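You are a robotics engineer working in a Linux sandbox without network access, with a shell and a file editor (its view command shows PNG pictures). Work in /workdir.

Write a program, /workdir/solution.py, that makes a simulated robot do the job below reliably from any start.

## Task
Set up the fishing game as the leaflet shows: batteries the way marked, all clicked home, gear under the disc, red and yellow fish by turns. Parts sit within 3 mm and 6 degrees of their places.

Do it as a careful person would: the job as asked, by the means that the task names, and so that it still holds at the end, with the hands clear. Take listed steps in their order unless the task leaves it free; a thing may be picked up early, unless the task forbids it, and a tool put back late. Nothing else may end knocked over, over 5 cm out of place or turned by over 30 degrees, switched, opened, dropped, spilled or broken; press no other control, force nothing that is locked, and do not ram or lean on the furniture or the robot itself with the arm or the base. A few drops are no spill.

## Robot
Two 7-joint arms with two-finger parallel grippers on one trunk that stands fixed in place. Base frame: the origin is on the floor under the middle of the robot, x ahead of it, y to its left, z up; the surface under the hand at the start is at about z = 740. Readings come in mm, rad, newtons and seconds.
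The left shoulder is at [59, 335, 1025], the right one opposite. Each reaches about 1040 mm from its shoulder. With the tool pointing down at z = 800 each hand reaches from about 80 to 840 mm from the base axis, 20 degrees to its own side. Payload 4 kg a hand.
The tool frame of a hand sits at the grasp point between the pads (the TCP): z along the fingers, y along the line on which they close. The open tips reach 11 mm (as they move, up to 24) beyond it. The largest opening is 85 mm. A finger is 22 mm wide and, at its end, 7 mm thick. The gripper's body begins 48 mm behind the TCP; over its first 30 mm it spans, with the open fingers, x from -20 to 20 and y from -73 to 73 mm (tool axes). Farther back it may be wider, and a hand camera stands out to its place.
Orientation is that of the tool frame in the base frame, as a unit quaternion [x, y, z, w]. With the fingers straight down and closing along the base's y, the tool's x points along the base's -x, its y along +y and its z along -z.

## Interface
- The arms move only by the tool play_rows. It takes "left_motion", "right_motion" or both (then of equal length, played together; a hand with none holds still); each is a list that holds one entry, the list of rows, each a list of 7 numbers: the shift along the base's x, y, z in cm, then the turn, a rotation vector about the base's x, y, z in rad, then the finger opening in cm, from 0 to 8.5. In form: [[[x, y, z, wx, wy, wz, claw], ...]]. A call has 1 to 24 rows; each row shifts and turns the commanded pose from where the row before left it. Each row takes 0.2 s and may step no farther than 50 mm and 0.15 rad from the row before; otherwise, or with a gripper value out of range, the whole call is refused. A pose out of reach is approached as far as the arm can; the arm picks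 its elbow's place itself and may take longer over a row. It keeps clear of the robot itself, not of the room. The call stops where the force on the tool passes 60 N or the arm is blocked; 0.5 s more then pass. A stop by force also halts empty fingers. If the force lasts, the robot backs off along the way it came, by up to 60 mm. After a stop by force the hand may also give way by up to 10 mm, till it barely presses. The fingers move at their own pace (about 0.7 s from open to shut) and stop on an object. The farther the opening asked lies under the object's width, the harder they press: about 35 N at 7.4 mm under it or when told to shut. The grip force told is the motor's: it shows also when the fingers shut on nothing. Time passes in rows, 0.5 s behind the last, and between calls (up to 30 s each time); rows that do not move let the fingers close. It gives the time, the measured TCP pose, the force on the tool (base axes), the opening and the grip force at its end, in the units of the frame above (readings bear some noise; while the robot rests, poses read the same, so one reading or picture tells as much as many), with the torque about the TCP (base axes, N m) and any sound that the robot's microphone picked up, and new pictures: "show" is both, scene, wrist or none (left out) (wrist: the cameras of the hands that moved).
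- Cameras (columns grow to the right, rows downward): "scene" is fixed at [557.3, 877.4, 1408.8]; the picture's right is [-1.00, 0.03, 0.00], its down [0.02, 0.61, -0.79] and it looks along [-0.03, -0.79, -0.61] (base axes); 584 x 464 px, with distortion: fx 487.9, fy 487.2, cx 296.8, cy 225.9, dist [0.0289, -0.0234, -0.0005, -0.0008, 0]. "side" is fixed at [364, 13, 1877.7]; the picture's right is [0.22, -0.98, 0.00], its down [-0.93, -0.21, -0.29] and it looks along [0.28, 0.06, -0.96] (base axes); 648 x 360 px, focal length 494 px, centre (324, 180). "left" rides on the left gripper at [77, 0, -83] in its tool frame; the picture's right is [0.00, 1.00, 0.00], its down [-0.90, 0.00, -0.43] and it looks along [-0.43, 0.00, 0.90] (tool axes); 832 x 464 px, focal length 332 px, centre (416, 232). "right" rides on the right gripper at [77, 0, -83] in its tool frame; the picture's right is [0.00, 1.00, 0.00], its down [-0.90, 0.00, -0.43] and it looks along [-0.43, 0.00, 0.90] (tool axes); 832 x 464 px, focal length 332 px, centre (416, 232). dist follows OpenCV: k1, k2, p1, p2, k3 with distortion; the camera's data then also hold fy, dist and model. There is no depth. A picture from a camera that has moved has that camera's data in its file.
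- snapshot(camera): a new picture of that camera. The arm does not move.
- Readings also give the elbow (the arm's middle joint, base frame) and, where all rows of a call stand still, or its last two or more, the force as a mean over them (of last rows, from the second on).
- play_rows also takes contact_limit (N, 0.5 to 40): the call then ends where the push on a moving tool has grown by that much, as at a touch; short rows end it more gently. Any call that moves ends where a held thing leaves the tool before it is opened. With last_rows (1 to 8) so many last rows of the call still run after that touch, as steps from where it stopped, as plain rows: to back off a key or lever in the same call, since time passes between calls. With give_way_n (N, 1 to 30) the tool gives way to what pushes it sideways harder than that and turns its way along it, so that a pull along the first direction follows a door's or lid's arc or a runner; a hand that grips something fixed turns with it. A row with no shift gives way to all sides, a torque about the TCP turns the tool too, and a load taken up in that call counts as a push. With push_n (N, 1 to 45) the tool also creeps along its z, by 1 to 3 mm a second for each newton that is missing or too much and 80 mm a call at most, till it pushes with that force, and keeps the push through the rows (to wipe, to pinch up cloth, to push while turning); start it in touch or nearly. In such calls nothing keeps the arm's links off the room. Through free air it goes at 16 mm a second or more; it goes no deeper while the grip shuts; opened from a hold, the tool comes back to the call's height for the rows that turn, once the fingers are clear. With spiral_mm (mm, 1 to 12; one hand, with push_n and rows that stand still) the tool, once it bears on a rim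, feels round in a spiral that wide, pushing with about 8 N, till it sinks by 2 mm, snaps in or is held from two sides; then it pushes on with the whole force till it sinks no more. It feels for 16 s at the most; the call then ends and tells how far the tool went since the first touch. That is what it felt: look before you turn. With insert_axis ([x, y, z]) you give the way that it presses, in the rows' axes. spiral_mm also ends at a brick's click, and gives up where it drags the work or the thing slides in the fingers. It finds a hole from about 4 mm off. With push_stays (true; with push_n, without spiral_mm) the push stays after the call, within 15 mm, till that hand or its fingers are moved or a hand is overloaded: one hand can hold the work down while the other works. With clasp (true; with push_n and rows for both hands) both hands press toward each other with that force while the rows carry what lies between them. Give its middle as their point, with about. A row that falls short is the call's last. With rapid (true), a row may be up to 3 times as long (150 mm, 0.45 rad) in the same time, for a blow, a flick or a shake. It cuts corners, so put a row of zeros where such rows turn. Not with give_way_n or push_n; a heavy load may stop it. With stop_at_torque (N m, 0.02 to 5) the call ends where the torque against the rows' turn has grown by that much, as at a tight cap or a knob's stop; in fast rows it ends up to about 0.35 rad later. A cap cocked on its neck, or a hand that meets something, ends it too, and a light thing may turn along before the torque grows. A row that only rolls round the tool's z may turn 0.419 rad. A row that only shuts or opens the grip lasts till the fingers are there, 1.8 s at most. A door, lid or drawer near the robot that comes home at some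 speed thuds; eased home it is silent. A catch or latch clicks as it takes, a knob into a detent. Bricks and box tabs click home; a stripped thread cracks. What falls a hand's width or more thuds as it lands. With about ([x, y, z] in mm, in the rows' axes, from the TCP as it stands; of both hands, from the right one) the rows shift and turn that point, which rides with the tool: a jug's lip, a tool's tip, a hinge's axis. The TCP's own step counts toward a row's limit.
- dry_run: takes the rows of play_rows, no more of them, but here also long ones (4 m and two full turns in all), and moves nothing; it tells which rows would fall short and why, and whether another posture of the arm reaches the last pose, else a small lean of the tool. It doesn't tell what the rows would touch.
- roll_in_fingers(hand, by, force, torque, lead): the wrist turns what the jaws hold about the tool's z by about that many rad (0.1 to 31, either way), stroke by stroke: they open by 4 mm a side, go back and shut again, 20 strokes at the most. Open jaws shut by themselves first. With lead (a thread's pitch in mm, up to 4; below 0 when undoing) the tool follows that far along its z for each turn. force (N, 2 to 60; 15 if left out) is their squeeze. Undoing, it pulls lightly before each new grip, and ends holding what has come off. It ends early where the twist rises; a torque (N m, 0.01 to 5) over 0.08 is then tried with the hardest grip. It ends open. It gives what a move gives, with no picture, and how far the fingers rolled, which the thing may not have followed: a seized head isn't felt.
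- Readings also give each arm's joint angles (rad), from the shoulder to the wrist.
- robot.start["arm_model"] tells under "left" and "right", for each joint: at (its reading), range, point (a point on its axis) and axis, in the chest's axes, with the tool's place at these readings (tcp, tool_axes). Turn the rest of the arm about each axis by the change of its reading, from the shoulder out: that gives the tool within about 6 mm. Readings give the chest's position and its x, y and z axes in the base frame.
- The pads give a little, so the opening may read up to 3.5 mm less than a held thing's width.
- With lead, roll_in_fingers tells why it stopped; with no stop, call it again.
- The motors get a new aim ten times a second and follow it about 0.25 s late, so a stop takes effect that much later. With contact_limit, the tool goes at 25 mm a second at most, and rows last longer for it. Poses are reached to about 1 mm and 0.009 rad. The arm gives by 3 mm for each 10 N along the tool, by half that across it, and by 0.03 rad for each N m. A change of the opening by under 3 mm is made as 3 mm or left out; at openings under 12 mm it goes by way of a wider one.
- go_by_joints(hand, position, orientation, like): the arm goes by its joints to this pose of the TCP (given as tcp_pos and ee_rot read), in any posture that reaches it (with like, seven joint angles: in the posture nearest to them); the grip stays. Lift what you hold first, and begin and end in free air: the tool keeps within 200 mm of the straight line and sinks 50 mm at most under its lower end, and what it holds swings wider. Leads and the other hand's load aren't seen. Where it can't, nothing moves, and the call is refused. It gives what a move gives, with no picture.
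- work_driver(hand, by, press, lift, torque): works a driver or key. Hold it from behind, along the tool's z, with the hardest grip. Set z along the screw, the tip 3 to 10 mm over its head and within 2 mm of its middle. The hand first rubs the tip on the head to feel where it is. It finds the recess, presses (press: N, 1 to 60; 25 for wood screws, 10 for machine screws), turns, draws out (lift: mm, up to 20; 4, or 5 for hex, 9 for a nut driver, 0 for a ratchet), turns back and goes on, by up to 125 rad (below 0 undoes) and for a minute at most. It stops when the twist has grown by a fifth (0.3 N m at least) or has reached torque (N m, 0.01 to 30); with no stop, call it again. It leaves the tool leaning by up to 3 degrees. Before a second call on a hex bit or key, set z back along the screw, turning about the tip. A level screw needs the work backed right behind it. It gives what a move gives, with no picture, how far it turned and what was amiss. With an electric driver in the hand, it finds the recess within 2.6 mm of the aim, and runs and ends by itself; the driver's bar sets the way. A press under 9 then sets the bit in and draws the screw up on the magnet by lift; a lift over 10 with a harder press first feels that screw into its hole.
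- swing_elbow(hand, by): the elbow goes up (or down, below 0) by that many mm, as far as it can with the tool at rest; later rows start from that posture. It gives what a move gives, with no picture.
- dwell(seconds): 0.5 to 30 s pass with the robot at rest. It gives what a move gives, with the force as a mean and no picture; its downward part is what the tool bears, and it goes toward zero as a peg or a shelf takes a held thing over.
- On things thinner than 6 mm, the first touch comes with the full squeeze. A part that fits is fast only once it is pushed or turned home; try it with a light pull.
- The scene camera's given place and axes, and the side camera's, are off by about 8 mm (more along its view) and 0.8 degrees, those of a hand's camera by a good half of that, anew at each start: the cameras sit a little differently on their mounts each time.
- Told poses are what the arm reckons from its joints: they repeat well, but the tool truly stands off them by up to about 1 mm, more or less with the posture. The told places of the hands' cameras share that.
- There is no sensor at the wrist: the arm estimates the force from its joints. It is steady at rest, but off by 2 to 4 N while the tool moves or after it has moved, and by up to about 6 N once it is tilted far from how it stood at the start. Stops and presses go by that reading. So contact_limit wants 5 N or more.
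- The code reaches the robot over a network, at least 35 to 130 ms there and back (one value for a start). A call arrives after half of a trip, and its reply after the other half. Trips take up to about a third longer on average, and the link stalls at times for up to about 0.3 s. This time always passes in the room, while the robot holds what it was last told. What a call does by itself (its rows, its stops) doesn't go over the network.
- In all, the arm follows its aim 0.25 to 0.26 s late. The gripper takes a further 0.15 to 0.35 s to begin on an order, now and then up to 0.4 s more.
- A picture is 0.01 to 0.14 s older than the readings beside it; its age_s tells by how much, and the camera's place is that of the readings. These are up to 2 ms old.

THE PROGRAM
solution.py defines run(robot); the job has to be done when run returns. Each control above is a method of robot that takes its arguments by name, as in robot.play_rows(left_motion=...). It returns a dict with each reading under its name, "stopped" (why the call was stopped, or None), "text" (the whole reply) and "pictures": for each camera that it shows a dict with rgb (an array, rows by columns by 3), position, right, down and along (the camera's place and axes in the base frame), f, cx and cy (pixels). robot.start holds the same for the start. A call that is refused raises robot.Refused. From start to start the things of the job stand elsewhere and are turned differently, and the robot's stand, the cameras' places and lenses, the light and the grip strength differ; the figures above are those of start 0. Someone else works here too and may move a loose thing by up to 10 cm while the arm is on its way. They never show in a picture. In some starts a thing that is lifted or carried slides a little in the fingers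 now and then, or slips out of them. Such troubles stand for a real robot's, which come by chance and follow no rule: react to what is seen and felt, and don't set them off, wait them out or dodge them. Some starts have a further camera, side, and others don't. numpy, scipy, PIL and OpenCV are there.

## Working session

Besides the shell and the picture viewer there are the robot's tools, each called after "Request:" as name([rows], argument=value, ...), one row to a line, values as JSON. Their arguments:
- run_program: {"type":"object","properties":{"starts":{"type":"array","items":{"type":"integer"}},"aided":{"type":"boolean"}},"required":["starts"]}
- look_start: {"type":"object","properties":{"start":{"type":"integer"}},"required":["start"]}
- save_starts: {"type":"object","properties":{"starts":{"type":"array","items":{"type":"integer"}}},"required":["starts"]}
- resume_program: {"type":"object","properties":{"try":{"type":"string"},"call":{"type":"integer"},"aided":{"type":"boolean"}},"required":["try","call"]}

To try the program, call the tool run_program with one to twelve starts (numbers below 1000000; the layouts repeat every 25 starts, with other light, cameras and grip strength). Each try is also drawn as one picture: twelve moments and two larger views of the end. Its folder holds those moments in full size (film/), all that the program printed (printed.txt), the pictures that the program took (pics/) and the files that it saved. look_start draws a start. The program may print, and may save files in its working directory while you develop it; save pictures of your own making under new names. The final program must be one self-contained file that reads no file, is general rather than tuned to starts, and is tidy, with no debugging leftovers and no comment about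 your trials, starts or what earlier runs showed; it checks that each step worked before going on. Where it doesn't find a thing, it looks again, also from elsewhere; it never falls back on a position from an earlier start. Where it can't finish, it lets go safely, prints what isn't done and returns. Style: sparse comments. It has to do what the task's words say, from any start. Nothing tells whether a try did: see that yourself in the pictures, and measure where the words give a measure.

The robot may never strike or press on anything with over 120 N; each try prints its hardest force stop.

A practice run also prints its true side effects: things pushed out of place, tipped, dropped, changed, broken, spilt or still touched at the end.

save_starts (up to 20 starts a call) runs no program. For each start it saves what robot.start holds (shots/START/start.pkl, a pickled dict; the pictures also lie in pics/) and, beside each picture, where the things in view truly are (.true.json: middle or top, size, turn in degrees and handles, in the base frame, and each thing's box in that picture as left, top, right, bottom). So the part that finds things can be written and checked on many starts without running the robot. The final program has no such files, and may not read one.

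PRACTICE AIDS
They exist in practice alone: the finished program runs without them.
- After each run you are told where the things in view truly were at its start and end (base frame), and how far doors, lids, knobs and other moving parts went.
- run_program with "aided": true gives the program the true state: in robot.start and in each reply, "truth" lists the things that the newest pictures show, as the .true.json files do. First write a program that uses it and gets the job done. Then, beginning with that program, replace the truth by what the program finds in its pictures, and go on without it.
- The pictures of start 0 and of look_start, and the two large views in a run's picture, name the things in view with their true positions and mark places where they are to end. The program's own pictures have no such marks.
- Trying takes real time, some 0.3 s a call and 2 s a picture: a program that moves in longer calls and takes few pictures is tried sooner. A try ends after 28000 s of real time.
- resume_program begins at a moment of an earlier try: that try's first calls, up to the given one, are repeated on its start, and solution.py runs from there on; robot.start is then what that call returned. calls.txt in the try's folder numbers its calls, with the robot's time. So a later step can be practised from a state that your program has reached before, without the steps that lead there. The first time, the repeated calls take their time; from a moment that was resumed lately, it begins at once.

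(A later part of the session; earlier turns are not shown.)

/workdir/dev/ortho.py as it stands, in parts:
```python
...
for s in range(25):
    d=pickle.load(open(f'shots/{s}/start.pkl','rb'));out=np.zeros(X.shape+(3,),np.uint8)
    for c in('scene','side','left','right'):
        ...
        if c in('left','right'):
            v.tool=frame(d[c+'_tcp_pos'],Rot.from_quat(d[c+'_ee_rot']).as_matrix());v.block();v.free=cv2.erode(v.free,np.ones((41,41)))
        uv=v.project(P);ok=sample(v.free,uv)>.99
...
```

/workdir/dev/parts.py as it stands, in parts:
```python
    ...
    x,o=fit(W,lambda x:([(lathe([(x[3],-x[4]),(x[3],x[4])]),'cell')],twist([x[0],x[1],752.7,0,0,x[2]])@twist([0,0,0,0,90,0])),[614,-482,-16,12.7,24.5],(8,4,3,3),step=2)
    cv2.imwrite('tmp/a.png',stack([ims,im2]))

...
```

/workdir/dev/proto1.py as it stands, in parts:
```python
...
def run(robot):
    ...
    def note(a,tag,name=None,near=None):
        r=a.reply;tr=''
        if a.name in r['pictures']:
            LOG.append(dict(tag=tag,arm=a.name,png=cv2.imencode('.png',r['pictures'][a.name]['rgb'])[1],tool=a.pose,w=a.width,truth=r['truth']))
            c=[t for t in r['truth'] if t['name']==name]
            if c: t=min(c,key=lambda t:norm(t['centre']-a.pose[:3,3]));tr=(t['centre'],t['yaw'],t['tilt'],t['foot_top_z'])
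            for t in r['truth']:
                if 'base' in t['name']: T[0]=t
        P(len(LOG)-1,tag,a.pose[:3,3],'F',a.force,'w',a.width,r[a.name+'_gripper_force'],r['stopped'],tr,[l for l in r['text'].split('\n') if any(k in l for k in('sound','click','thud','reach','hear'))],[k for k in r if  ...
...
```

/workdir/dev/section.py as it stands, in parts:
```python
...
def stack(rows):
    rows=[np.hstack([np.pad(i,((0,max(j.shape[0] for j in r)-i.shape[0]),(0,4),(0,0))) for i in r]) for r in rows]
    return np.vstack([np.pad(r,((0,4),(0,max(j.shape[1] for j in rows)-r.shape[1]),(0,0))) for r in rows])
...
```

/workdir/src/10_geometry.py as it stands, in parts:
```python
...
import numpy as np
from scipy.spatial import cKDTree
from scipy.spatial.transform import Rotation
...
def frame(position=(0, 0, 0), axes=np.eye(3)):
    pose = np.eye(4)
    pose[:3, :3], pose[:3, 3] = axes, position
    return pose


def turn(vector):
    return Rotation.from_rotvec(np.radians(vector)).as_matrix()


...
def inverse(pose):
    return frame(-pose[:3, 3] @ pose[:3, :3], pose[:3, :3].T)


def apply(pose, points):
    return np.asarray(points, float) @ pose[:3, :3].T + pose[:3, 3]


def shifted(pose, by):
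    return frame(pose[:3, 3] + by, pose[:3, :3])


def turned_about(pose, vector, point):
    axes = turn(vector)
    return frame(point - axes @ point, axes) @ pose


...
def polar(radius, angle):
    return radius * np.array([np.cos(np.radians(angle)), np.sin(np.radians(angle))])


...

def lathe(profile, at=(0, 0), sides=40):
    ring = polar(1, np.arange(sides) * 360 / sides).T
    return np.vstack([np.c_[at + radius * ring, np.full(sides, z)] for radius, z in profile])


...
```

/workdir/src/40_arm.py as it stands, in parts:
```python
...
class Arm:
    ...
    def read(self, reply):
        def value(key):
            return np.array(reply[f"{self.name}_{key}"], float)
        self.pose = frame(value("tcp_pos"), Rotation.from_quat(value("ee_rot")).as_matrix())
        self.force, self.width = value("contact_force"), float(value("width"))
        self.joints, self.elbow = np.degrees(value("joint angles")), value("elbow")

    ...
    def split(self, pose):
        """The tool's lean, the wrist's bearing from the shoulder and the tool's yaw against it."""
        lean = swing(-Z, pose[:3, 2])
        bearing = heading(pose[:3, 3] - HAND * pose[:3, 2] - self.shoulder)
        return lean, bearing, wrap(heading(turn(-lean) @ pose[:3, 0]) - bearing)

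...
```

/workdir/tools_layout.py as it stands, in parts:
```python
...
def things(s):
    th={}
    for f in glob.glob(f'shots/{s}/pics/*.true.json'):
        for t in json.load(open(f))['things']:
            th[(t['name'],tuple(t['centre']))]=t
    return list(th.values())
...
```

```bash
cd /workdir && grep -v -E "over2|hover|down" runs/008_start8/out.txt | sed 's/\.0//g; s/None//; s/\[\] \[\]//; s/  */ /g' | cut -c1-220 | awk '!/ press / || $0 !~ /F \[ ?-?[0-9.]+ -?[0-9.]+ -?[0-3]\.?[0-9]? ?\]/'
```

```text
== round battery
2 shut [ 650. -265.8 772.5] F [0.5 0.4 0.8] w 25.6 31.1 ([650, -266, 753], -56, 1, [740, 766]) 
3 lifted [ 650.1 -266.2 822.4] F [ 0.6 0.5 -0.4] w 25.6 31 ([650, -266, 803], -56, 1, [790, 816]) 
4 over [ 541.3 -136.5 836.2] F [ 0.8 -0.1 0.3] w 25.6 31.4 ([541, -136, 817], -1, 1, [804, 830]) 
5 in [ 541.2 -136.8 801.7] F [0.1 0. 0.2] w 25.6 31.3 ([541, -137, 782], -1, 1, [769, 795]) 
6 released [ 541.2 -136.7 801.9] F [ 0.4 -0.3 0.6] w 29.5 0.1 ([541, -136, 782], -1, 1, [769, 795]) 
7 after [ 541.6 -136.4 851.8] F [ 0.7 0.5 -0.7] w 29.5 0.1 ([541, -136, 782], -1, 1, [769, 795]) 
8 prepress [ 541.5 -136. 823.7] F [-0.6 -0.5 0.5] w 0 25.6 ([541, -136, 782], -1, 1, [769, 795]) 
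8 press [ 541.3 -135.9 817.6] F [-0.7 0.2 4. ] w 0 22.2 
8 press [ 541.4 -135.9 817. ] F [-0.4 0.6 6.6] w 0 21.8 
8 press [ 541.5 -135.7 816.3] F [-2. -0.2 9. ] w 0 21.6 
8 press [ 541.4 -135.8 816.1] F [-1.2 0.2 9.3] w 0 22.8 
8 press [ 541.3 -135.9 813.1] F [-1.1 0.5 6.6] w 0 22.1 
8 press [ 541.5 -136.1 811.4] F [-0.9 0.7 6.2] w 0 21.6 
8 press [ 541.3 -136.2 809.7] F [-1. 0.5 6.4] w 0 21.9 ['heard: snap'] []
8 press [ 541.4 -136.1 809.4] F [-1.3 0.4 9.1] w 0 22.5 
8 press [ 541.4 -136.1 809.4] F [-2.1 0. 10.9] w 0 22.1 
8 press [ 541.4 -136. 809.4] F [-3.2 -0.5 14.6] w 0 21.8 
8 press [ 541.5 -136. 809.3] F [-3.7 -0.9 16.6] w 0 21.9 
8 press [ 541.5 -135.9 809.3] F [-4.2 -1.1 18.5] w 0 21.9 
8 press [ 541.5 -135.8 809.2] F [-5.3 -1.6 21.7] w 0 22.2 
8 press [ 541.5 -135.7 809.2] F [-6. -1.7 23.7] w 0 22.4 
8 press [ 541.7 -135.6 809.1] F [-7. -2.2 27.4] w 0 21.9 
8 press [ 541.7 -135.6 809.1] F [-7.5 -2.7 29.2] w 0 21.9 
9 pressed [ 541.7 -136.5 860. ] F [ 0.5 1. -0.1] w 85.3 0 ([541, -136, 773], -1, 1, [760, 786]) 
== round battery
12 shut [ 674.6 -191.8 772. ] F [0.2 0.5 1.2] w 25.6 31.3 ([675, -192, 753], 135, 0, [740, 766]) 
13 lifted [ 674.8 -192.3 822.9] F [ 1.1 -0.3 -1. ] w 25.6 31.6 ([675, -193, 803], 135, 0, [791, 816]) 
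14 over [ 539.9 -166.6 842.5] F [1.3 0.4 0.1] w 25.6 31.1 ([538, -167, 823], -1, 0, [810, 836]) 
15 in [ 541.8 -167.2 807.4] F [3.3 0.2 0. ] w 25.6 31.5 ([540, -167, 788], -1, 1, [775, 801]) 
16 released [ 540.1 -167.3 807.1] F [ 0.4 0. -0.4] w 29.5 0 ([541, -166, 781], -1, 3, [767, 795]) 
17 after [ 540.4 -166.8 857. ] F [-0.1 0.1 0.6] w 29.5 0 ([541, -166, 781], -1, 3, [767, 795]) 
18 prepress [ 539.7 -166.8 823.5] F [0.9 0.3 0.4] w 0 26 ([541, -166, 781], -1, 3, [767, 795]) 
18 press [ 540.5 -166.5 817. ] F [-0.8 -0.6 5.6] w 0 21.7 
18 press [ 540.5 -166.4 816.8] F [-1.1 -0.5 6.4] w 0 22.1 
18 press [ 540.4 -166.3 816.3] F [-1.4 -0.6 8.2] w 0 22.1 
18 press [ 540.4 -166.3 814. ] F [-1.1 -0.2 7.2] w 0 22.1 
18 press [ 540.2 -166.4 811.9] F [-0.4 -0.4 6.7] w 0 22 
18 press [ 540.4 -166.6 810.6] F [0. 0. 6.8] w 0 22.3 ['heard: snap'] []
18 press [ 540.5 -166.2 809.3] F [-0.6 -0.8 6.8] w 0 21.9 
18 press [ 540.4 -166.2 809.2] F [-0.8 -0.5 10.3] w 0 21.3 
18 press [ 540.4 -166.2 809.2] F [-1.2 -0.8 12.2] w 0 21.8 
18 press [ 540.5 -166.2 809.1] F [-2.1 -1.1 15.7] w 0 22.2 
18 press [ 540.5 -166.2 809.1] F [-2.7 -1.5 17.6] w 0 21.6 
18 press [ 540.5 -166.2 809. ] F [-3.7 -2. 21. ] w 0 21.8 
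18 press [ 540.6 -166.1 809. ] F [-4.4 -2.2 23.2] w 0 22.2 
18 press [ 540.6 -166.1 809. ] F [-5.8 -2.6 26.8] w 0 21.9 
18 press [ 540.6 -166. 808.9] F [-6. -2.8 28.7] w 0 21.6 
19 pressed [ 539.9 -166.6 860.5] F [0.4 1.1 0.2] w 85.3 0.1 ([541, -166, 773], -1, 3, [759, 786]) 
== battery cover
22 shut [ 457.8 -554.6 789.6] F [0.9 0.6 0.3] w 14 29.6 ([457, -555, 758], 76, 0, [740, 776]) 
23 lifted [ 458. -554.3 838.9] F [1.2 0.3 0.3] w 14 30.2 ([457, -555, 807], 76, 0, [789, 825]) 
24 over [ 540.7 -151.5 851.7] F [ 1.1 1.2 -0.5] w 14 29.3 ([539, -152, 820], -1, 0, [802, 838]) 
25 in [ 542. -151. 819.] F [1.4 0.3 4.8] w 14 29.1 ([541, -151, 787], -1, 0, [769, 805]) 
25 push [ 541.9 -151. 819. ] F [ 1.6 -0.5 6.9] w 14 29.4 
25 push [ 542. -150.9 819. ] F [0.1 0. 9.1] w 14 28.9 
25 push [ 541.8 -150.9 818.9] F [ 1.2 0.2 11.6] w 14 29.1 
25 push [ 542.1 -150.8 818.8] F [-1.2 -0.3 14.6] w 14 29.5 
25 push [ 542.2 -150.7 817.8] F [ 0.6 -0.7 15.7] w 14 29.7 ['heard: snap'] []
25 push [ 542.2 -150.7 817.8] F [ 0.3 -0.9 17. ] w 14 29.6 
25 push [ 542.2 -150.7 817.8] F [-1. -1.3 20.8] w 14 29.3 
25 push [ 542.2 -150.7 817.7] F [-1.4 -1.5 22.7] w 14 29.7 
25 push [ 542.2 -150.7 817.7] F [-2.9 -2.2 26.4] w 14 28.8 
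25 push [ 542.2 -150.7 817.7] F [-3.5 -2.4 27.9] w 14 29.5 
25 push [ 542.2 -150.7 817.7] F [-4.6 -2.8 31.3] w 14 29.4 
26 pushed [ 542.1 -150.7 817.7] F [3.5 0.8 4.4] w 14 29.9 ([541, -151, 786], -1, 0, [768, 804]) 
27 released [ 542.1 -150.7 817.7] F [0.9 0.2 0.2] w 18.1 0 ([541, -151, 786], -1, 0, [768, 804]) 
28 after [ 541. -151.2 865.2] F [ 0.6 0. -0.5] w 18.1 0 ([541, -151, 786], -1, 0, [768, 804]) 
29 prepress [ 541. -151.6 836.1] F [ 0. 0.5 -0.4] w 0 25.8 ([541, -151, 786], -1, 0, [768, 804]) 
29 press [ 541. -151.7 827.9] F [-1.1 0. 5.2] w 0 22 
29 press [ 541. -151.6 827.8] F [-1.6 -0.2 6.8] w 0 21.7 
29 press [ 541. -151.6 827.8] F [-2.7 -0.6 10.5] w 0 21.6 
29 press [ 541. -151.6 827.8] F [-3.3 -0.8 12.2] w 0 21.7 
29 press [ 541. -151.6 827.8] F [-4.5 -1.2 15.7] w 0 21.7 
29 press [ 541. -151.6 827.8] F [-5. -1.4 17.5] w 0 22.2 
29 press [ 541.1 -151.6 827.8] F [-5.4 -1.8 19.4] w 0 22.2 
29 press [ 541.1 -151.5 827.7] F [-6.7 -2.4 22.9] w 0 22.1 
29 press [ 541.1 -151.5 827.7] F [-7.1 -2.5 24.7] w 0 21.6 
29 press [ 541.2 -151.5 827.7] F [-8.3 -3. 28.4] w 0 22 
30 pressed [ 540.9 -151.7 859.8] F [ 0.3 0.8 -1.1] w 84.8 0.1 ([541, -150, 786], -1, 0, [768, 804]) 
== drive gear
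33 shut [ 699. -353.3 766.9] F [-0.6 0.7 0.3] w 26.7 31.4 ([698, -353, 746], -151, 0, [740, 751]) 
34 lifted [ 698.5 -353.7 817.5] F [ 0.3 0.2 -0.1] w 26.7 30.7 ([698, -353, 796], -151, 0, [791, 802]) 
35 over [ 467.3 -150.2 819.9] F [-0.1 0.5 0.3] w 26.7 31.6 ([467, -150, 799], -1, 0, [793, 804]) 
36 in [ 467.8 -150.2 786.9] F [-0.1 -0.3 1.8] w 26.7 31.1 stopped in row 11 (right hand): the force on the tool changed by as much as was asked; the commanded pose now lies on the row's line, as far along as the tool got
36 push [ 468. -150.1 786.9] F [-0.1 -0.2 3.9] w 26.7 30.9 
36 push [ 468. -150.1 786.9] F [-1.2 -0.9 8.2] w 26.7 31.5 
36 push [ 468.1 -150.1 786.8] F [-1.7 -1.2 10.2] w 26.7 31.3 
37 pushed [ 467.9 -150.1 786.9] F [-0.2 -0.4 1.8] w 26.7 31.4 ([467, -150, 766], 0, 0, [760, 771]) 
38 released [ 467.9 -150.1 786.9] F [ 0.1 -0.2 1.5] w 31.2 0.1 ([467, -150, 765], 0, 0, [760, 771]) 
39 after [ 467.5 -149.6 836.7] F [1. 0.4 1.2] w 31.2 0 ([467, -150, 765], 0, 0, [760, 771]) 
== pond disc
42 shut [506.9 83.1 792.1] F [-1. 0.4 -1. ] w 34 31.1 ([507, 83, 761], -146, 0, [740, 781]) 
43 lifted [507.1 82.8 842. ] F [-0.6 -0.1 -2.3] w 34 31.4 ([507, 83, 810], -146, 0, [790, 831]) 
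44 over [ 408.7 -149. 871.9] F [-1.8 -0.6 -1.6] w 34 31.4 ([409, -148, 840], -2, 0, [819, 861]) 
45 in [ 409.2 -149.2 815.3] F [-0.7 0.7 4.2] w 34 31.1 ([409, -149, 784], -2, 0, [763, 804]) 
45 push [ 409.3 -149.3 815.2] F [-1. 1.1 6. ] w 34 31.5 
45 push [ 409.4 -149.5 815.2] F [-1.2 1.5 7.6] w 34 31.2 
45 push [ 409.5 -149.7 815.2] F [-0.9 1.5 10.2] w 34 31.9 
45 push [ 409.6 -149.7 815.2] F [-1.5 2.2 12. ] w 34 31.5 
45 push [ 409.6 -149.7 815.1] F [-2.6 3.3 15.1] w 34 31.4 
46 pushed [ 409.6 -149.7 815.1] F [-1.4 1.2 4.8] w 34 31.2 ([410, -149, 783], -2, 0, [763, 804]) 
47 released [ 409.5 -149.6 815.1] F [ 0. -0.8 -1.9] w 40 0 ([410, -149, 783], -2, 0, [763, 804]) 
48 after [ 409.5 -149.1 861.1] F [ 0.5 0.3 -1.2] w 40 0.1 ([410, -149, 783], -2, 0, [763, 804]) 
== hub cap
51 shut [ 662.3 -550. 767.3] F [0.4 0.4 0.2] w 30 31.5 ([662, -549, 749], 111, 0, [740, 759]) 
52 lifted [ 662.2 -550.3 817.8] F [ 0.1 0.4 -0.8] w 30 31.4 ([662, -550, 800], 111, 0, [790, 809]) 
53 over [ 409.1 -150.1 864. ] F [ 1. -0.1 0.6] w 29.5 30.6 ([408, -150, 847], -10, 0, [838, 856]) 
54 in [ 409.6 -149.1 832.2] F [0.8 0.5 2.5] w 29.5 30.3 stopped in row 11 (right hand): the force on the tool changed by as much as was asked; the commanded pose now lies on the row's line, as far along as the tool got (
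54 push [ 409.7 -149. 832. ] F [0.2 0.4 6.3] w 29.5 30.9 
54 push [ 409.8 -149.1 832. ] F [0.4 1.2 8.1] w 29.5 30.2 
54 push [ 409.8 -149.1 831.9] F [ 0.1 0.8 10.5] w 29.5 30.7 
54 push [ 409.9 -149.1 830.8] F [-0.5 0.2 13.4] w 29.5 30.7 ['heard: snap'] []
54 push [ 409.9 -149.1 830.8] F [ 0.2 -1. 15.3] w 29.5 30.9 
54 push [ 409.9 -149.2 830.8] F [-1.1 -1.6 19.4] w 29.5 30.5 
54 push [ 409.9 -149.2 830.7] F [-1.5 -1.8 21.6] w 29.5 30.4 
54 push [ 410.1 -149. 829.1] F [-2.3 -2. 22.6] w 29.5 30.8 
54 push [ 410. -149.1 827.7] F [-3.4 -0.7 21.8] w 29.5 29.6 
54 push [ 410. -149.1 827.5] F [-4.7 -1.6 26.3] w 29.5 29.4 
54 push [ 410.1 -149. 827.4] F [-5.1 -1.8 28.8] w 29.5 29.2 
55 pushed [ 410. -149. 827.5] F [0.6 1.6 4.2] w 29.5 29.7 ([409, -149, 814], -13, 0, [804, 823]) 
56 released [ 409.4 -149.4 826.8] F [0. 1.1 1.2] w 35.6 0.1 ([409, -149, 814], -13, 0, [804, 823]) 
57 after [ 409.6 -149.5 876.9] F [0.7 1.2 1.3] w 35.6 0 ([409, -149, 814], -13, 0, [804, 823]) 
58 prepress [ 408.9 -149. 858.1] F [-0.4 1.2 1. ] w 0 25.9 ([409, -149, 814], -13, 0, [804, 823]) 
58 press [ 409.2 -148.7 846.8] F [1.6 1.9 5. ] w 0 21.6 
58 press [ 409.2 -148.7 846.7] F [0.6 1.4 9.4] w 0 21.8 
58 press [ 409.1 -149. 846.7] F [ 0. 0.9 12.9] w 0 21.6 
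58 press [ 409.1 -149. 846.7] F [-0.3 0.8 14.5] w 0 22.4 
58 press [ 409.1 -149. 846.6] F [-1.2 0.1 19.2] w 0 22.1 
58 press [ 409.1 -149. 846.6] F [-1.9 -0.2 21.5] w 0 22.4 
58 press [ 409.1 -149. 846.6] F [-2.9 -0.6 26.3] w 0 22.1 
58 press [ 409.1 -149. 846.5] F [-3.5 -1. 28.3] w 0 21.7 
59 pressed [ 409. -149.7 859.9] F [-0.1 0.7 0.1] w 85.3 0.1 ([409, -149, 814], -13, 0, [804, 823]) 
== red toy fish
62 shut [690.6 -12.6 896.7] F [-0.4 -0.3 -0.4] w 16.4 0 ([708, 15, 760], -129, 0, [740, 780]) 
63 lifted [692.1 -16.7 889.2] F [ 0. 0.2 -0.6] w 16.4 0.1 ([708, 15, 760], -129, 0, [740, 780]) ['left hand out of reach, approached as far as the arm can: row 2 (row 2: joint 4 at its end (1 is at the shoulder); short b
64 over [ 463.6 -150.4 853.2] F [ 0.7 -1.3 -0.8] w 16.4 0 ([722, -57, 760], -4, 0, [740, 780]) 
65 in [ 463.6 -150.6 818. ] F [-2.6 -1.6 0. ] w 16.4 0.1 ([722, -57, 760], -4, 0, [740, 780]) 
65 push [ 463.3 -150.3 817. ] F [-1. -1.3 -0.5] w 16.4 0 
65 push [ 463.4 -150.5 814.4] F [0.3 0.7 0.8] w 16.4 0.1 
65 push [ 463.6 -150.7 814. ] F [ 0.3 -0.4 2.3] w 16.4 0.2 
65 push [ 463.5 -150.9 813.5] F [-0.5 0.5 4.2] w 16.4 0.3 
65 push [ 463.5 -150.8 813.5] F [0.3 0.3 5.8] w 16.4 0.3 
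65 push [ 463.5 -151. 813.4] F [-1.2 1.9 7.4] w 16.4 0.2 
65 push [ 463.5 -150.9 813.4] F [-0.7 1.5 10.1] w 16.4 0.1 
66 pushed [ 463.5 -151. 813.5] F [-0.2 0.4 2.5] w 16.4 0 ([722, -57, 760], -4, 0, [740, 780]) 
67 released [ 463.4 -151. 813.5] F [-0.3 0.4 1.5] w 30.4 0 ([722, -57, 760], -4, 0, [740, 780]) 
68 after [ 462.8 -151.2 863.8] F [ 1. -0.6 -1.3] w 30.4 0 ([722, -57, 760], -4, 0, [740, 780]) 
== red toy fish
71 shut [707.9 14.2 783.2] F [-0.5 0.1 -0.6] w 24.4 31 ([708, 15, 760], -129, 0, [740, 780]) 
72 lifted [708.2 14.5 833.9] F [-0.8 0.2 -0.6] w 24.4 31.1 ([708, 15, 810], -129, 0, [790, 830]) 
73 over [ 382.8 -102.3 852.9] F [-0.4 -0.1 0.4] w 24.4 30.6 ([382, -102, 830], -1, 0, [810, 849]) 
74 in [ 383. -102.7 818.9] F [0.4 0.1 0.7] w 24.4 31.1 ([382, -103, 795], -1, 0, [776, 815]) 
74 push [ 383.5 -102.8 817.7] F [ 0.3 -0.4 2.5] w 24.4 31.6 
74 push [ 383.5 -102.9 817.5] F [-0.2 0.2 5.1] w 24.4 31.6 
74 push [ 383.4 -102.8 817.4] F [ 0.2 -0.6 6.3] w 24.4 30.6 
74 push [ 383.5 -103. 817.3] F [-1. 1.1 8.6] w 24.4 31.1 
75 pushed [ 383.5 -102.8 817.6] F [-0.2 0.3 2.3] w 24.4 31.1 ([383, -103, 794], -1, 0, [774, 814]) 
76 released [ 383.5 -102.9 817.6] F [-0.1 0. 1.1] w 30 0 ([383, -103, 795], -2, 0, [775, 815]) 
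77 after [ 383.3 -103.3 867.3] F [-0.3 0. -0.3] w 30 0.1 ([383, -103, 795], -2, 0, [775, 815]) 
== yellow toy fish
80 shut [726. 139.6 783.4] F [ 0.1 0.7 -1.2] w 24.4 31.2 ([726, 140, 760], -174, 0, [740, 780]) 
81 lifted [726. 139.9 833.6] F [-1.1 -0.3 -0.3] w 24.4 31.3 ([726, 140, 810], -174, 0, [790, 830]) 
82 over [ 436. -103. 852.8] F [0.1 0. 0.4] w 23.9 30.8 ([436, -103, 830], 16, 1, [810, 850]) 
83 in [ 436.6 -102.6 817.9] F [-0.6 0.1 0.5] w 23.9 31.1 ([437, -103, 795], 16, 0, [775, 815]) 
83 push [ 436.3 -102.8 817.1] F [-1.3 0.9 1.1] w 23.9 31.1 
83 push [ 436.4 -103. 817. ] F [-1.4 1.3 3.8] w 23.9 30.7 
83 push [ 436.5 -103.1 816.9] F [-1.8 1.8 5.7] w 23.9 30.9 
83 push [ 436.7 -103.3 816.8] F [-1.2 1.8 8.3] w 23.9 30.6 
84 pushed [ 436.4 -103.9 817. ] F [-1.5 0.6 2.5] w 23.9 31.3 ([437, -104, 794], 16, 1, [774, 814]) 
85 released [ 436.4 -103.9 817. ] F [-1.8 0.2 1.1] w 29.5 0.1 ([437, -104, 795], 16, 0, [775, 815]) 
86 after [ 436.4 -103.6 867.1] F [-0.2 -0.5 0.4] w 29.5 0 ([437, -104, 795], 16, 0, [775, 815]) 
== toy fishing rod
89 shut [ 527.4 -320.2 886.8] F [1.3 0.2 0.2] w 5.6 30.2 ([525, -320, 820], -80, 1, [750, 890]) 
90 lifted [ 527.1 -320.3 936.3] F [ 0.8 0. -1.3] w 5.6 29.1 ([524, -320, 870], -80, 1, [800, 940]) 
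91 over [555.8 -87.7 940.6] F [ 0.2 -0.1 0.5] w 5.6 30.1 ([555, -90, 874], -1, 0, [804, 944]) 
92 in [556.6 -88.1 896.5] F [0.7 1.6 1.9] w 5.6 28.8 ([556, -90, 830], -1, 0, [760, 900]) 
92 push [556.7 -88. 896.5] F [0.7 1.2 3.7] w 5.6 29.4 
92 push [557.1 -87.8 896.5] F [0.3 1.4 7.2] w 5.6 29.3 
92 push [556.7 -87.7 896.4] F [0.8 1.4 7.9] w 5.6 29.4 
92 push [557.3 -87.8 896.4] F [ 0.2 1.6 11.2] w 5.6 29.5 
93 pushed [557.3 -88. 896.5] F [1. 1.4 0.5] w 5.6 29.1 ([556, -90, 830], -1, 1, [760, 900]) 
94 released [557.3 -88. 896.5] F [ 0.9 1.6 -0.3] w 16.8 0 ([556, -89, 830], -1, 0, [760, 900]) 
95 after [556.9 -87.9 946.4] F [ 0.8 1.1 -0.9] w 16.8 0.2 ([556, -89, 830], -1, 0, [760, 900]) 
== toy fishing rod
98 shut [ 536.7 -374.6 886.6] F [ 0.2 0.8 -0.5] w 5.6 29.3 ([534, -376, 820], -79, 1, [750, 890]) 
99 lifted [ 536.1 -375. 936.6] F [-0.6 0.9 0.7] w 5.6 29.4 ([534, -376, 870], -79, 0, [800, 940]) 
100 over [ 553.6 -215.3 940.7] F [ 0.3 1.2 -0.5] w 5.6 29.2 ([553, -217, 874], -1, 0, [804, 944]) 
101 in [ 554. -215.9 896.9] F [0.1 0.5 3.6] w 5.2 29.4 ([554, -218, 830], -9, 0, [760, 900]) 
101 push [ 554.3 -215.9 896.9] F [-0.1 0.4 6. ] w 5.2 29.6 
101 push [ 554.4 -215.6 896.9] F [0.1 0. 7.5] w 5.2 30.2 
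101 push [ 555.3 -215.6 897. ] F [-0.7 -0.5 10.8] w 5.2 29.8 
102 pushed [ 555. -215.8 897.1] F [0.1 0.2 0.9] w 5.2 29.6 ([555, -218, 830], -9, 0, [760, 900]) 
103 released [ 555. -215.9 897.1] F [0. 0.1 0. ] w 16.8 0.1 ([554, -218, 830], -9, 0, [760, 900]) 
104 after [ 554.9 -215.7 946.3] F [-0.6 -0.4 -0.9] w 16.8 0 ([554, -218, 830], -9, 0, [760, 900]) 
```

View /workdir/runs/008_start8/film.png

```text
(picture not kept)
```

```bash
cd /workdir
cat > dev/sheet.py <<'E'
import sys,pickle,cv2,numpy as np
L=pickle.load(open(f'runs/{sys.argv[1]}/log.pkl','rb'))
sc=float(sys.argv[2]);crop=[int(a) for a in sys.argv[3].split(',')] if sys.argv[3]!='-' else [0,0,832,464]
idx=[int(a) for a in sys.argv[4:]] or range(len(L))
ims=[]
for i in idx:
    l=L[i];im=cv2.imdecode(l['png'],1)[crop[1]:crop[3],crop[0]:crop[2],::-1];im=cv2.resize(im,None,fx=sc,fy=sc,interpolation=cv2.INTER_AREA if sc<1 else cv2.INTER_CUBIC).copy()
    cv2.putText(im,f"{i} {l['arm']} {l['tag']}",(5,15),0,.5,(0,0,255),1);ims.append(im)
c=max(1,min(len(ims),int(1700//ims[0].shape[1])))
while len(ims)%c: ims.append(ims[0]*0)
cv2.imwrite('tmp/a.png',np.vstack([np.hstack(ims[i:i+c]) for i in range(0,len(ims),c)]))
E
python3 dev/sheet.py 008_start8 1 206,60,626,400 3 4 7 19 23 24 30 31 34 35 39 43 44 48 52 53 59 72 82 86
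```

```text
(no output)
```

View /workdir/tmp/a.png

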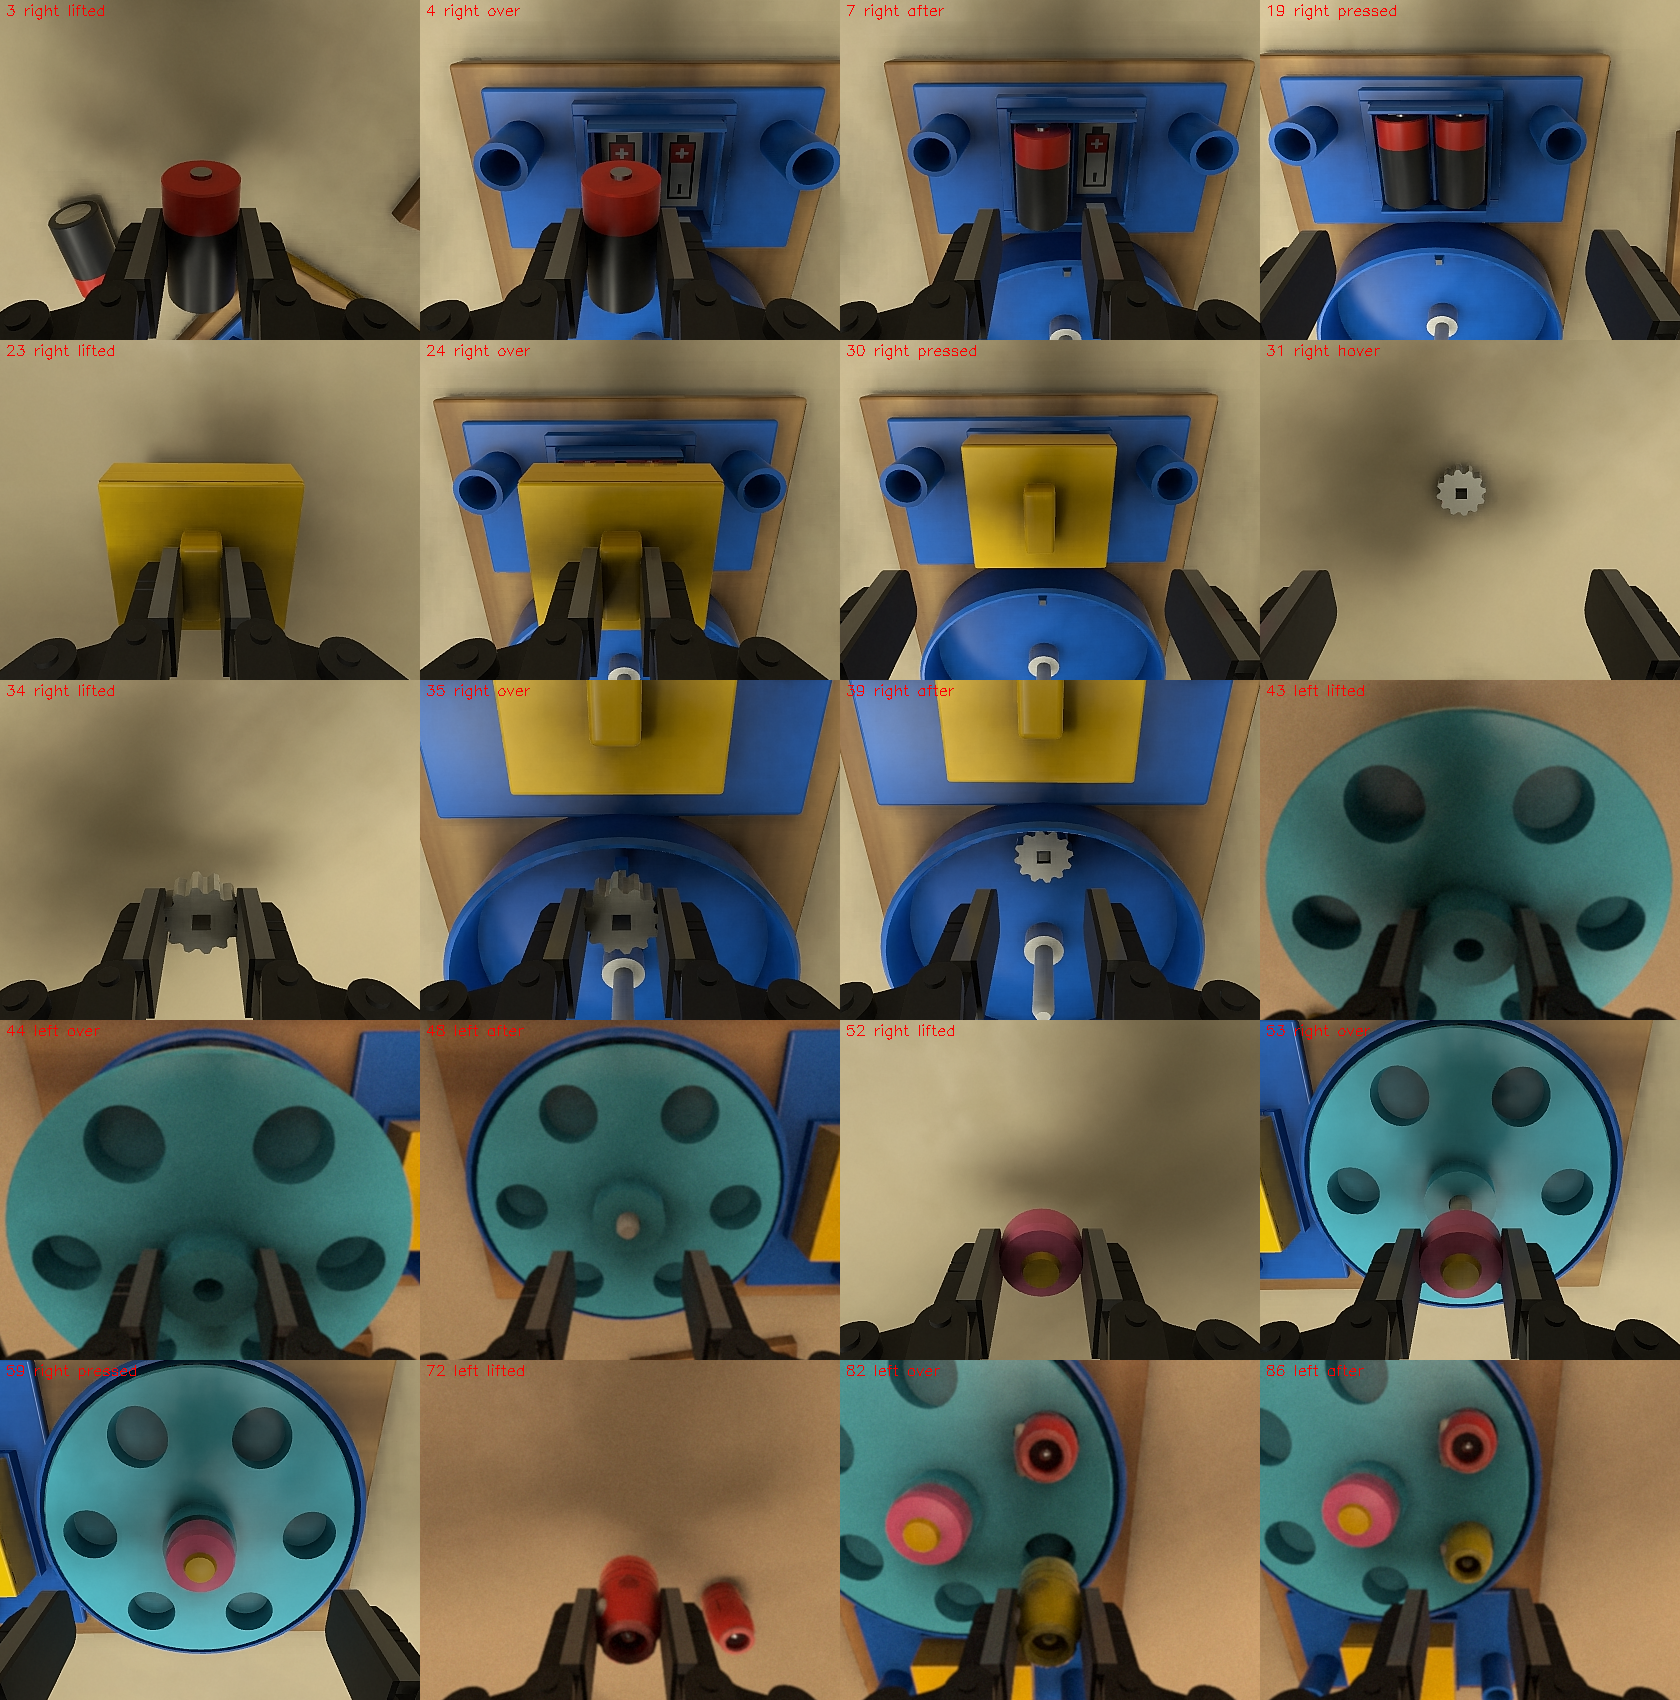

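```bash
cd /workdir && python3 dev/sheet.py 008_start8 1 - 87 88 91 96 100 104 
```

```text
(no output)
```

View /workdir/tmp/a.png

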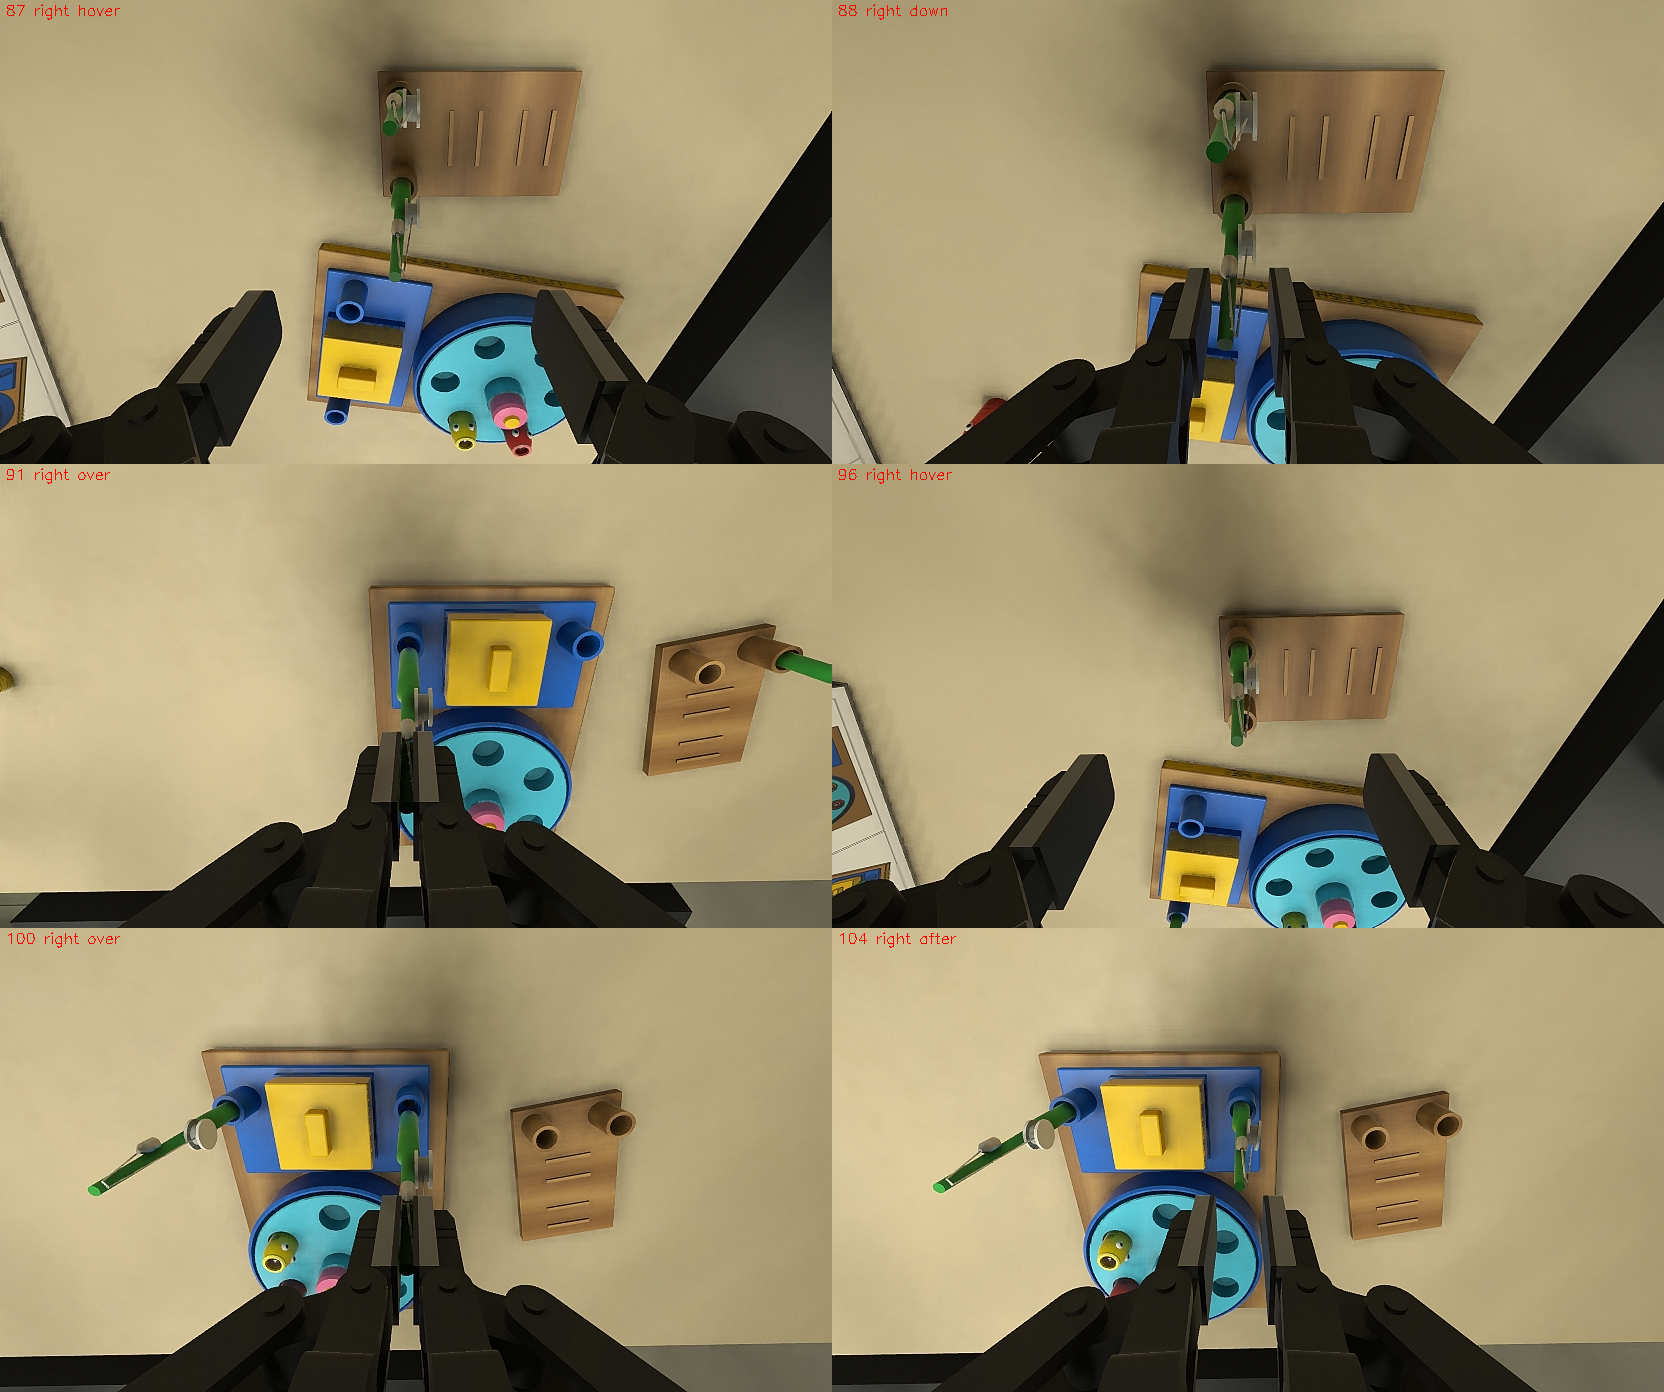

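```bash
cd /workdir && python3 - <<'E'
s=open('src/10_geometry.py').read()
s=s[:s.index('def lathe(')]
s=s.replace('from scipy.spatial import cKDTree','from scipy.spatial import ConvexHull')
s+='''def nudged(pose, change, point):
    """The pose turned about a point and shifted; change holds the shift, then the turn."""
    return shifted(turned_about(pose, change[3:], point), change[:3])


def spaced(start, end, step):
    return np.linspace(start, end, int(np.ceil(np.max(np.abs(np.subtract(end, start))) / step)) + 1)


def circle(radius, z, at=(0, 0), step=2):
    angles = np.linspace(0, 360, int(2 * np.pi * radius / step) + 8, endpoint=False)
    return np.c_[at + polar(radius, angles).T, np.full(len(angles), z)]


def lathe(profile, at=(0, 0), step=2):
    """Points on the surface that a profile of (radius, z) pairs sweeps about the z axis."""
    return np.vstack([circle(*ring, at, step) for a, b in zip(profile, profile[1:])
                      for ring in spaced(a, b, step)])


def box(x0, x1, y0, y1, z0, z1, step=2):
    """Points on the faces of a box."""
    grid = np.stack(np.meshgrid(spaced(x0, x1, step), spaced(y0, y1, step), spaced(z0, z1, step)), -1)
    grid = grid.reshape(-1, 3)
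    return grid[((grid == [x0, y0, z0]) | (grid == [x1, y1, z1])).any(1)]


'''
open('src/10_geometry.py','w').write(s)
E
cat > dev/tones.py <<'E'
import sys,pickle,cv2,numpy as np
exec(open('src/10_geometry.py').read())
M=frame((76.9,0,-83),np.array([[0,1,0],[-.9027,0,-.4303],[-.4303,0,.9027]]).T)
def gain(rgb,tool):
    g=np.stack(np.meshgrid(np.arange(280,700,10),np.arange(-550,450,10),[740]),-1).reshape(-1,3)
    q=apply(inverse(tool@M),g);uv=(q[:,:2]/q[:,2:]*331.5+[415.5,231.5]).astype(int);ok=(uv>0).all(1)&(uv[:,0]<831)&(uv[:,1]<280)
    return np.median(rgb[uv[ok,1],uv[ok,0]],0)
from tools_layout import things
tiles=[]
for s in range(25):
    st=pickle.load(open(f'shots/{s}/start.pkl','rb'))
    for n in('right',):
        tool=frame(st[n+'_tcp_pos'],Rotation.from_quat(st[n+'_ee_rot']).as_matrix());rgb=st['pictures'][n]['rgb'];m=gain(rgb,tool)
        im=(rgb*np.array([1.14,1,.76])*.55/m).astype(np.float32)
        c=[t for t in things(s) if 'gear' in t['name']][0]['centre'];q=apply(inverse(tool@M),c);u,v=(q[:2]/q[2]*331.5+[415.5,231.5])
        hsv=cv2.cvtColor(cv2.GaussianBlur(im,(0,0),.7),cv2.COLOR_RGB2HSV)
        a=cv2.getRectSubPix(im,(50,50),(u,v));b=cv2.getRectSubPix(hsv,(50,50),(u,v))[...,1]
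        t=np.hstack([np.clip(a[...,::-1]*300,0,255).astype(np.uint8),cv2.applyColorMap(np.clip(b*510,0,255).astype(np.uint8),cv2.COLORMAP_JET)])
        t=cv2.resize(t,None,fx=3,fy=3,interpolation=cv2.INTER_NEAREST);cv2.putText(t,f'{s} {m.astype(int)}',(2,12),0,.4,(0,0,255));tiles.append(t)
cv2.imwrite('tmp/a.png',np.vstack([np.hstack(tiles[i:i+5]) for i in range(0,25,5)]))
E
PYTHONPATH=. python3 dev/tones.py
```

```text
Traceback (most recent call last):
  File "/workdir/dev/tones.py", line 1, in <module>
    import sys,pickle,cv2,numpy as np
ModuleNotFoundError: No module named 'cv2'
```

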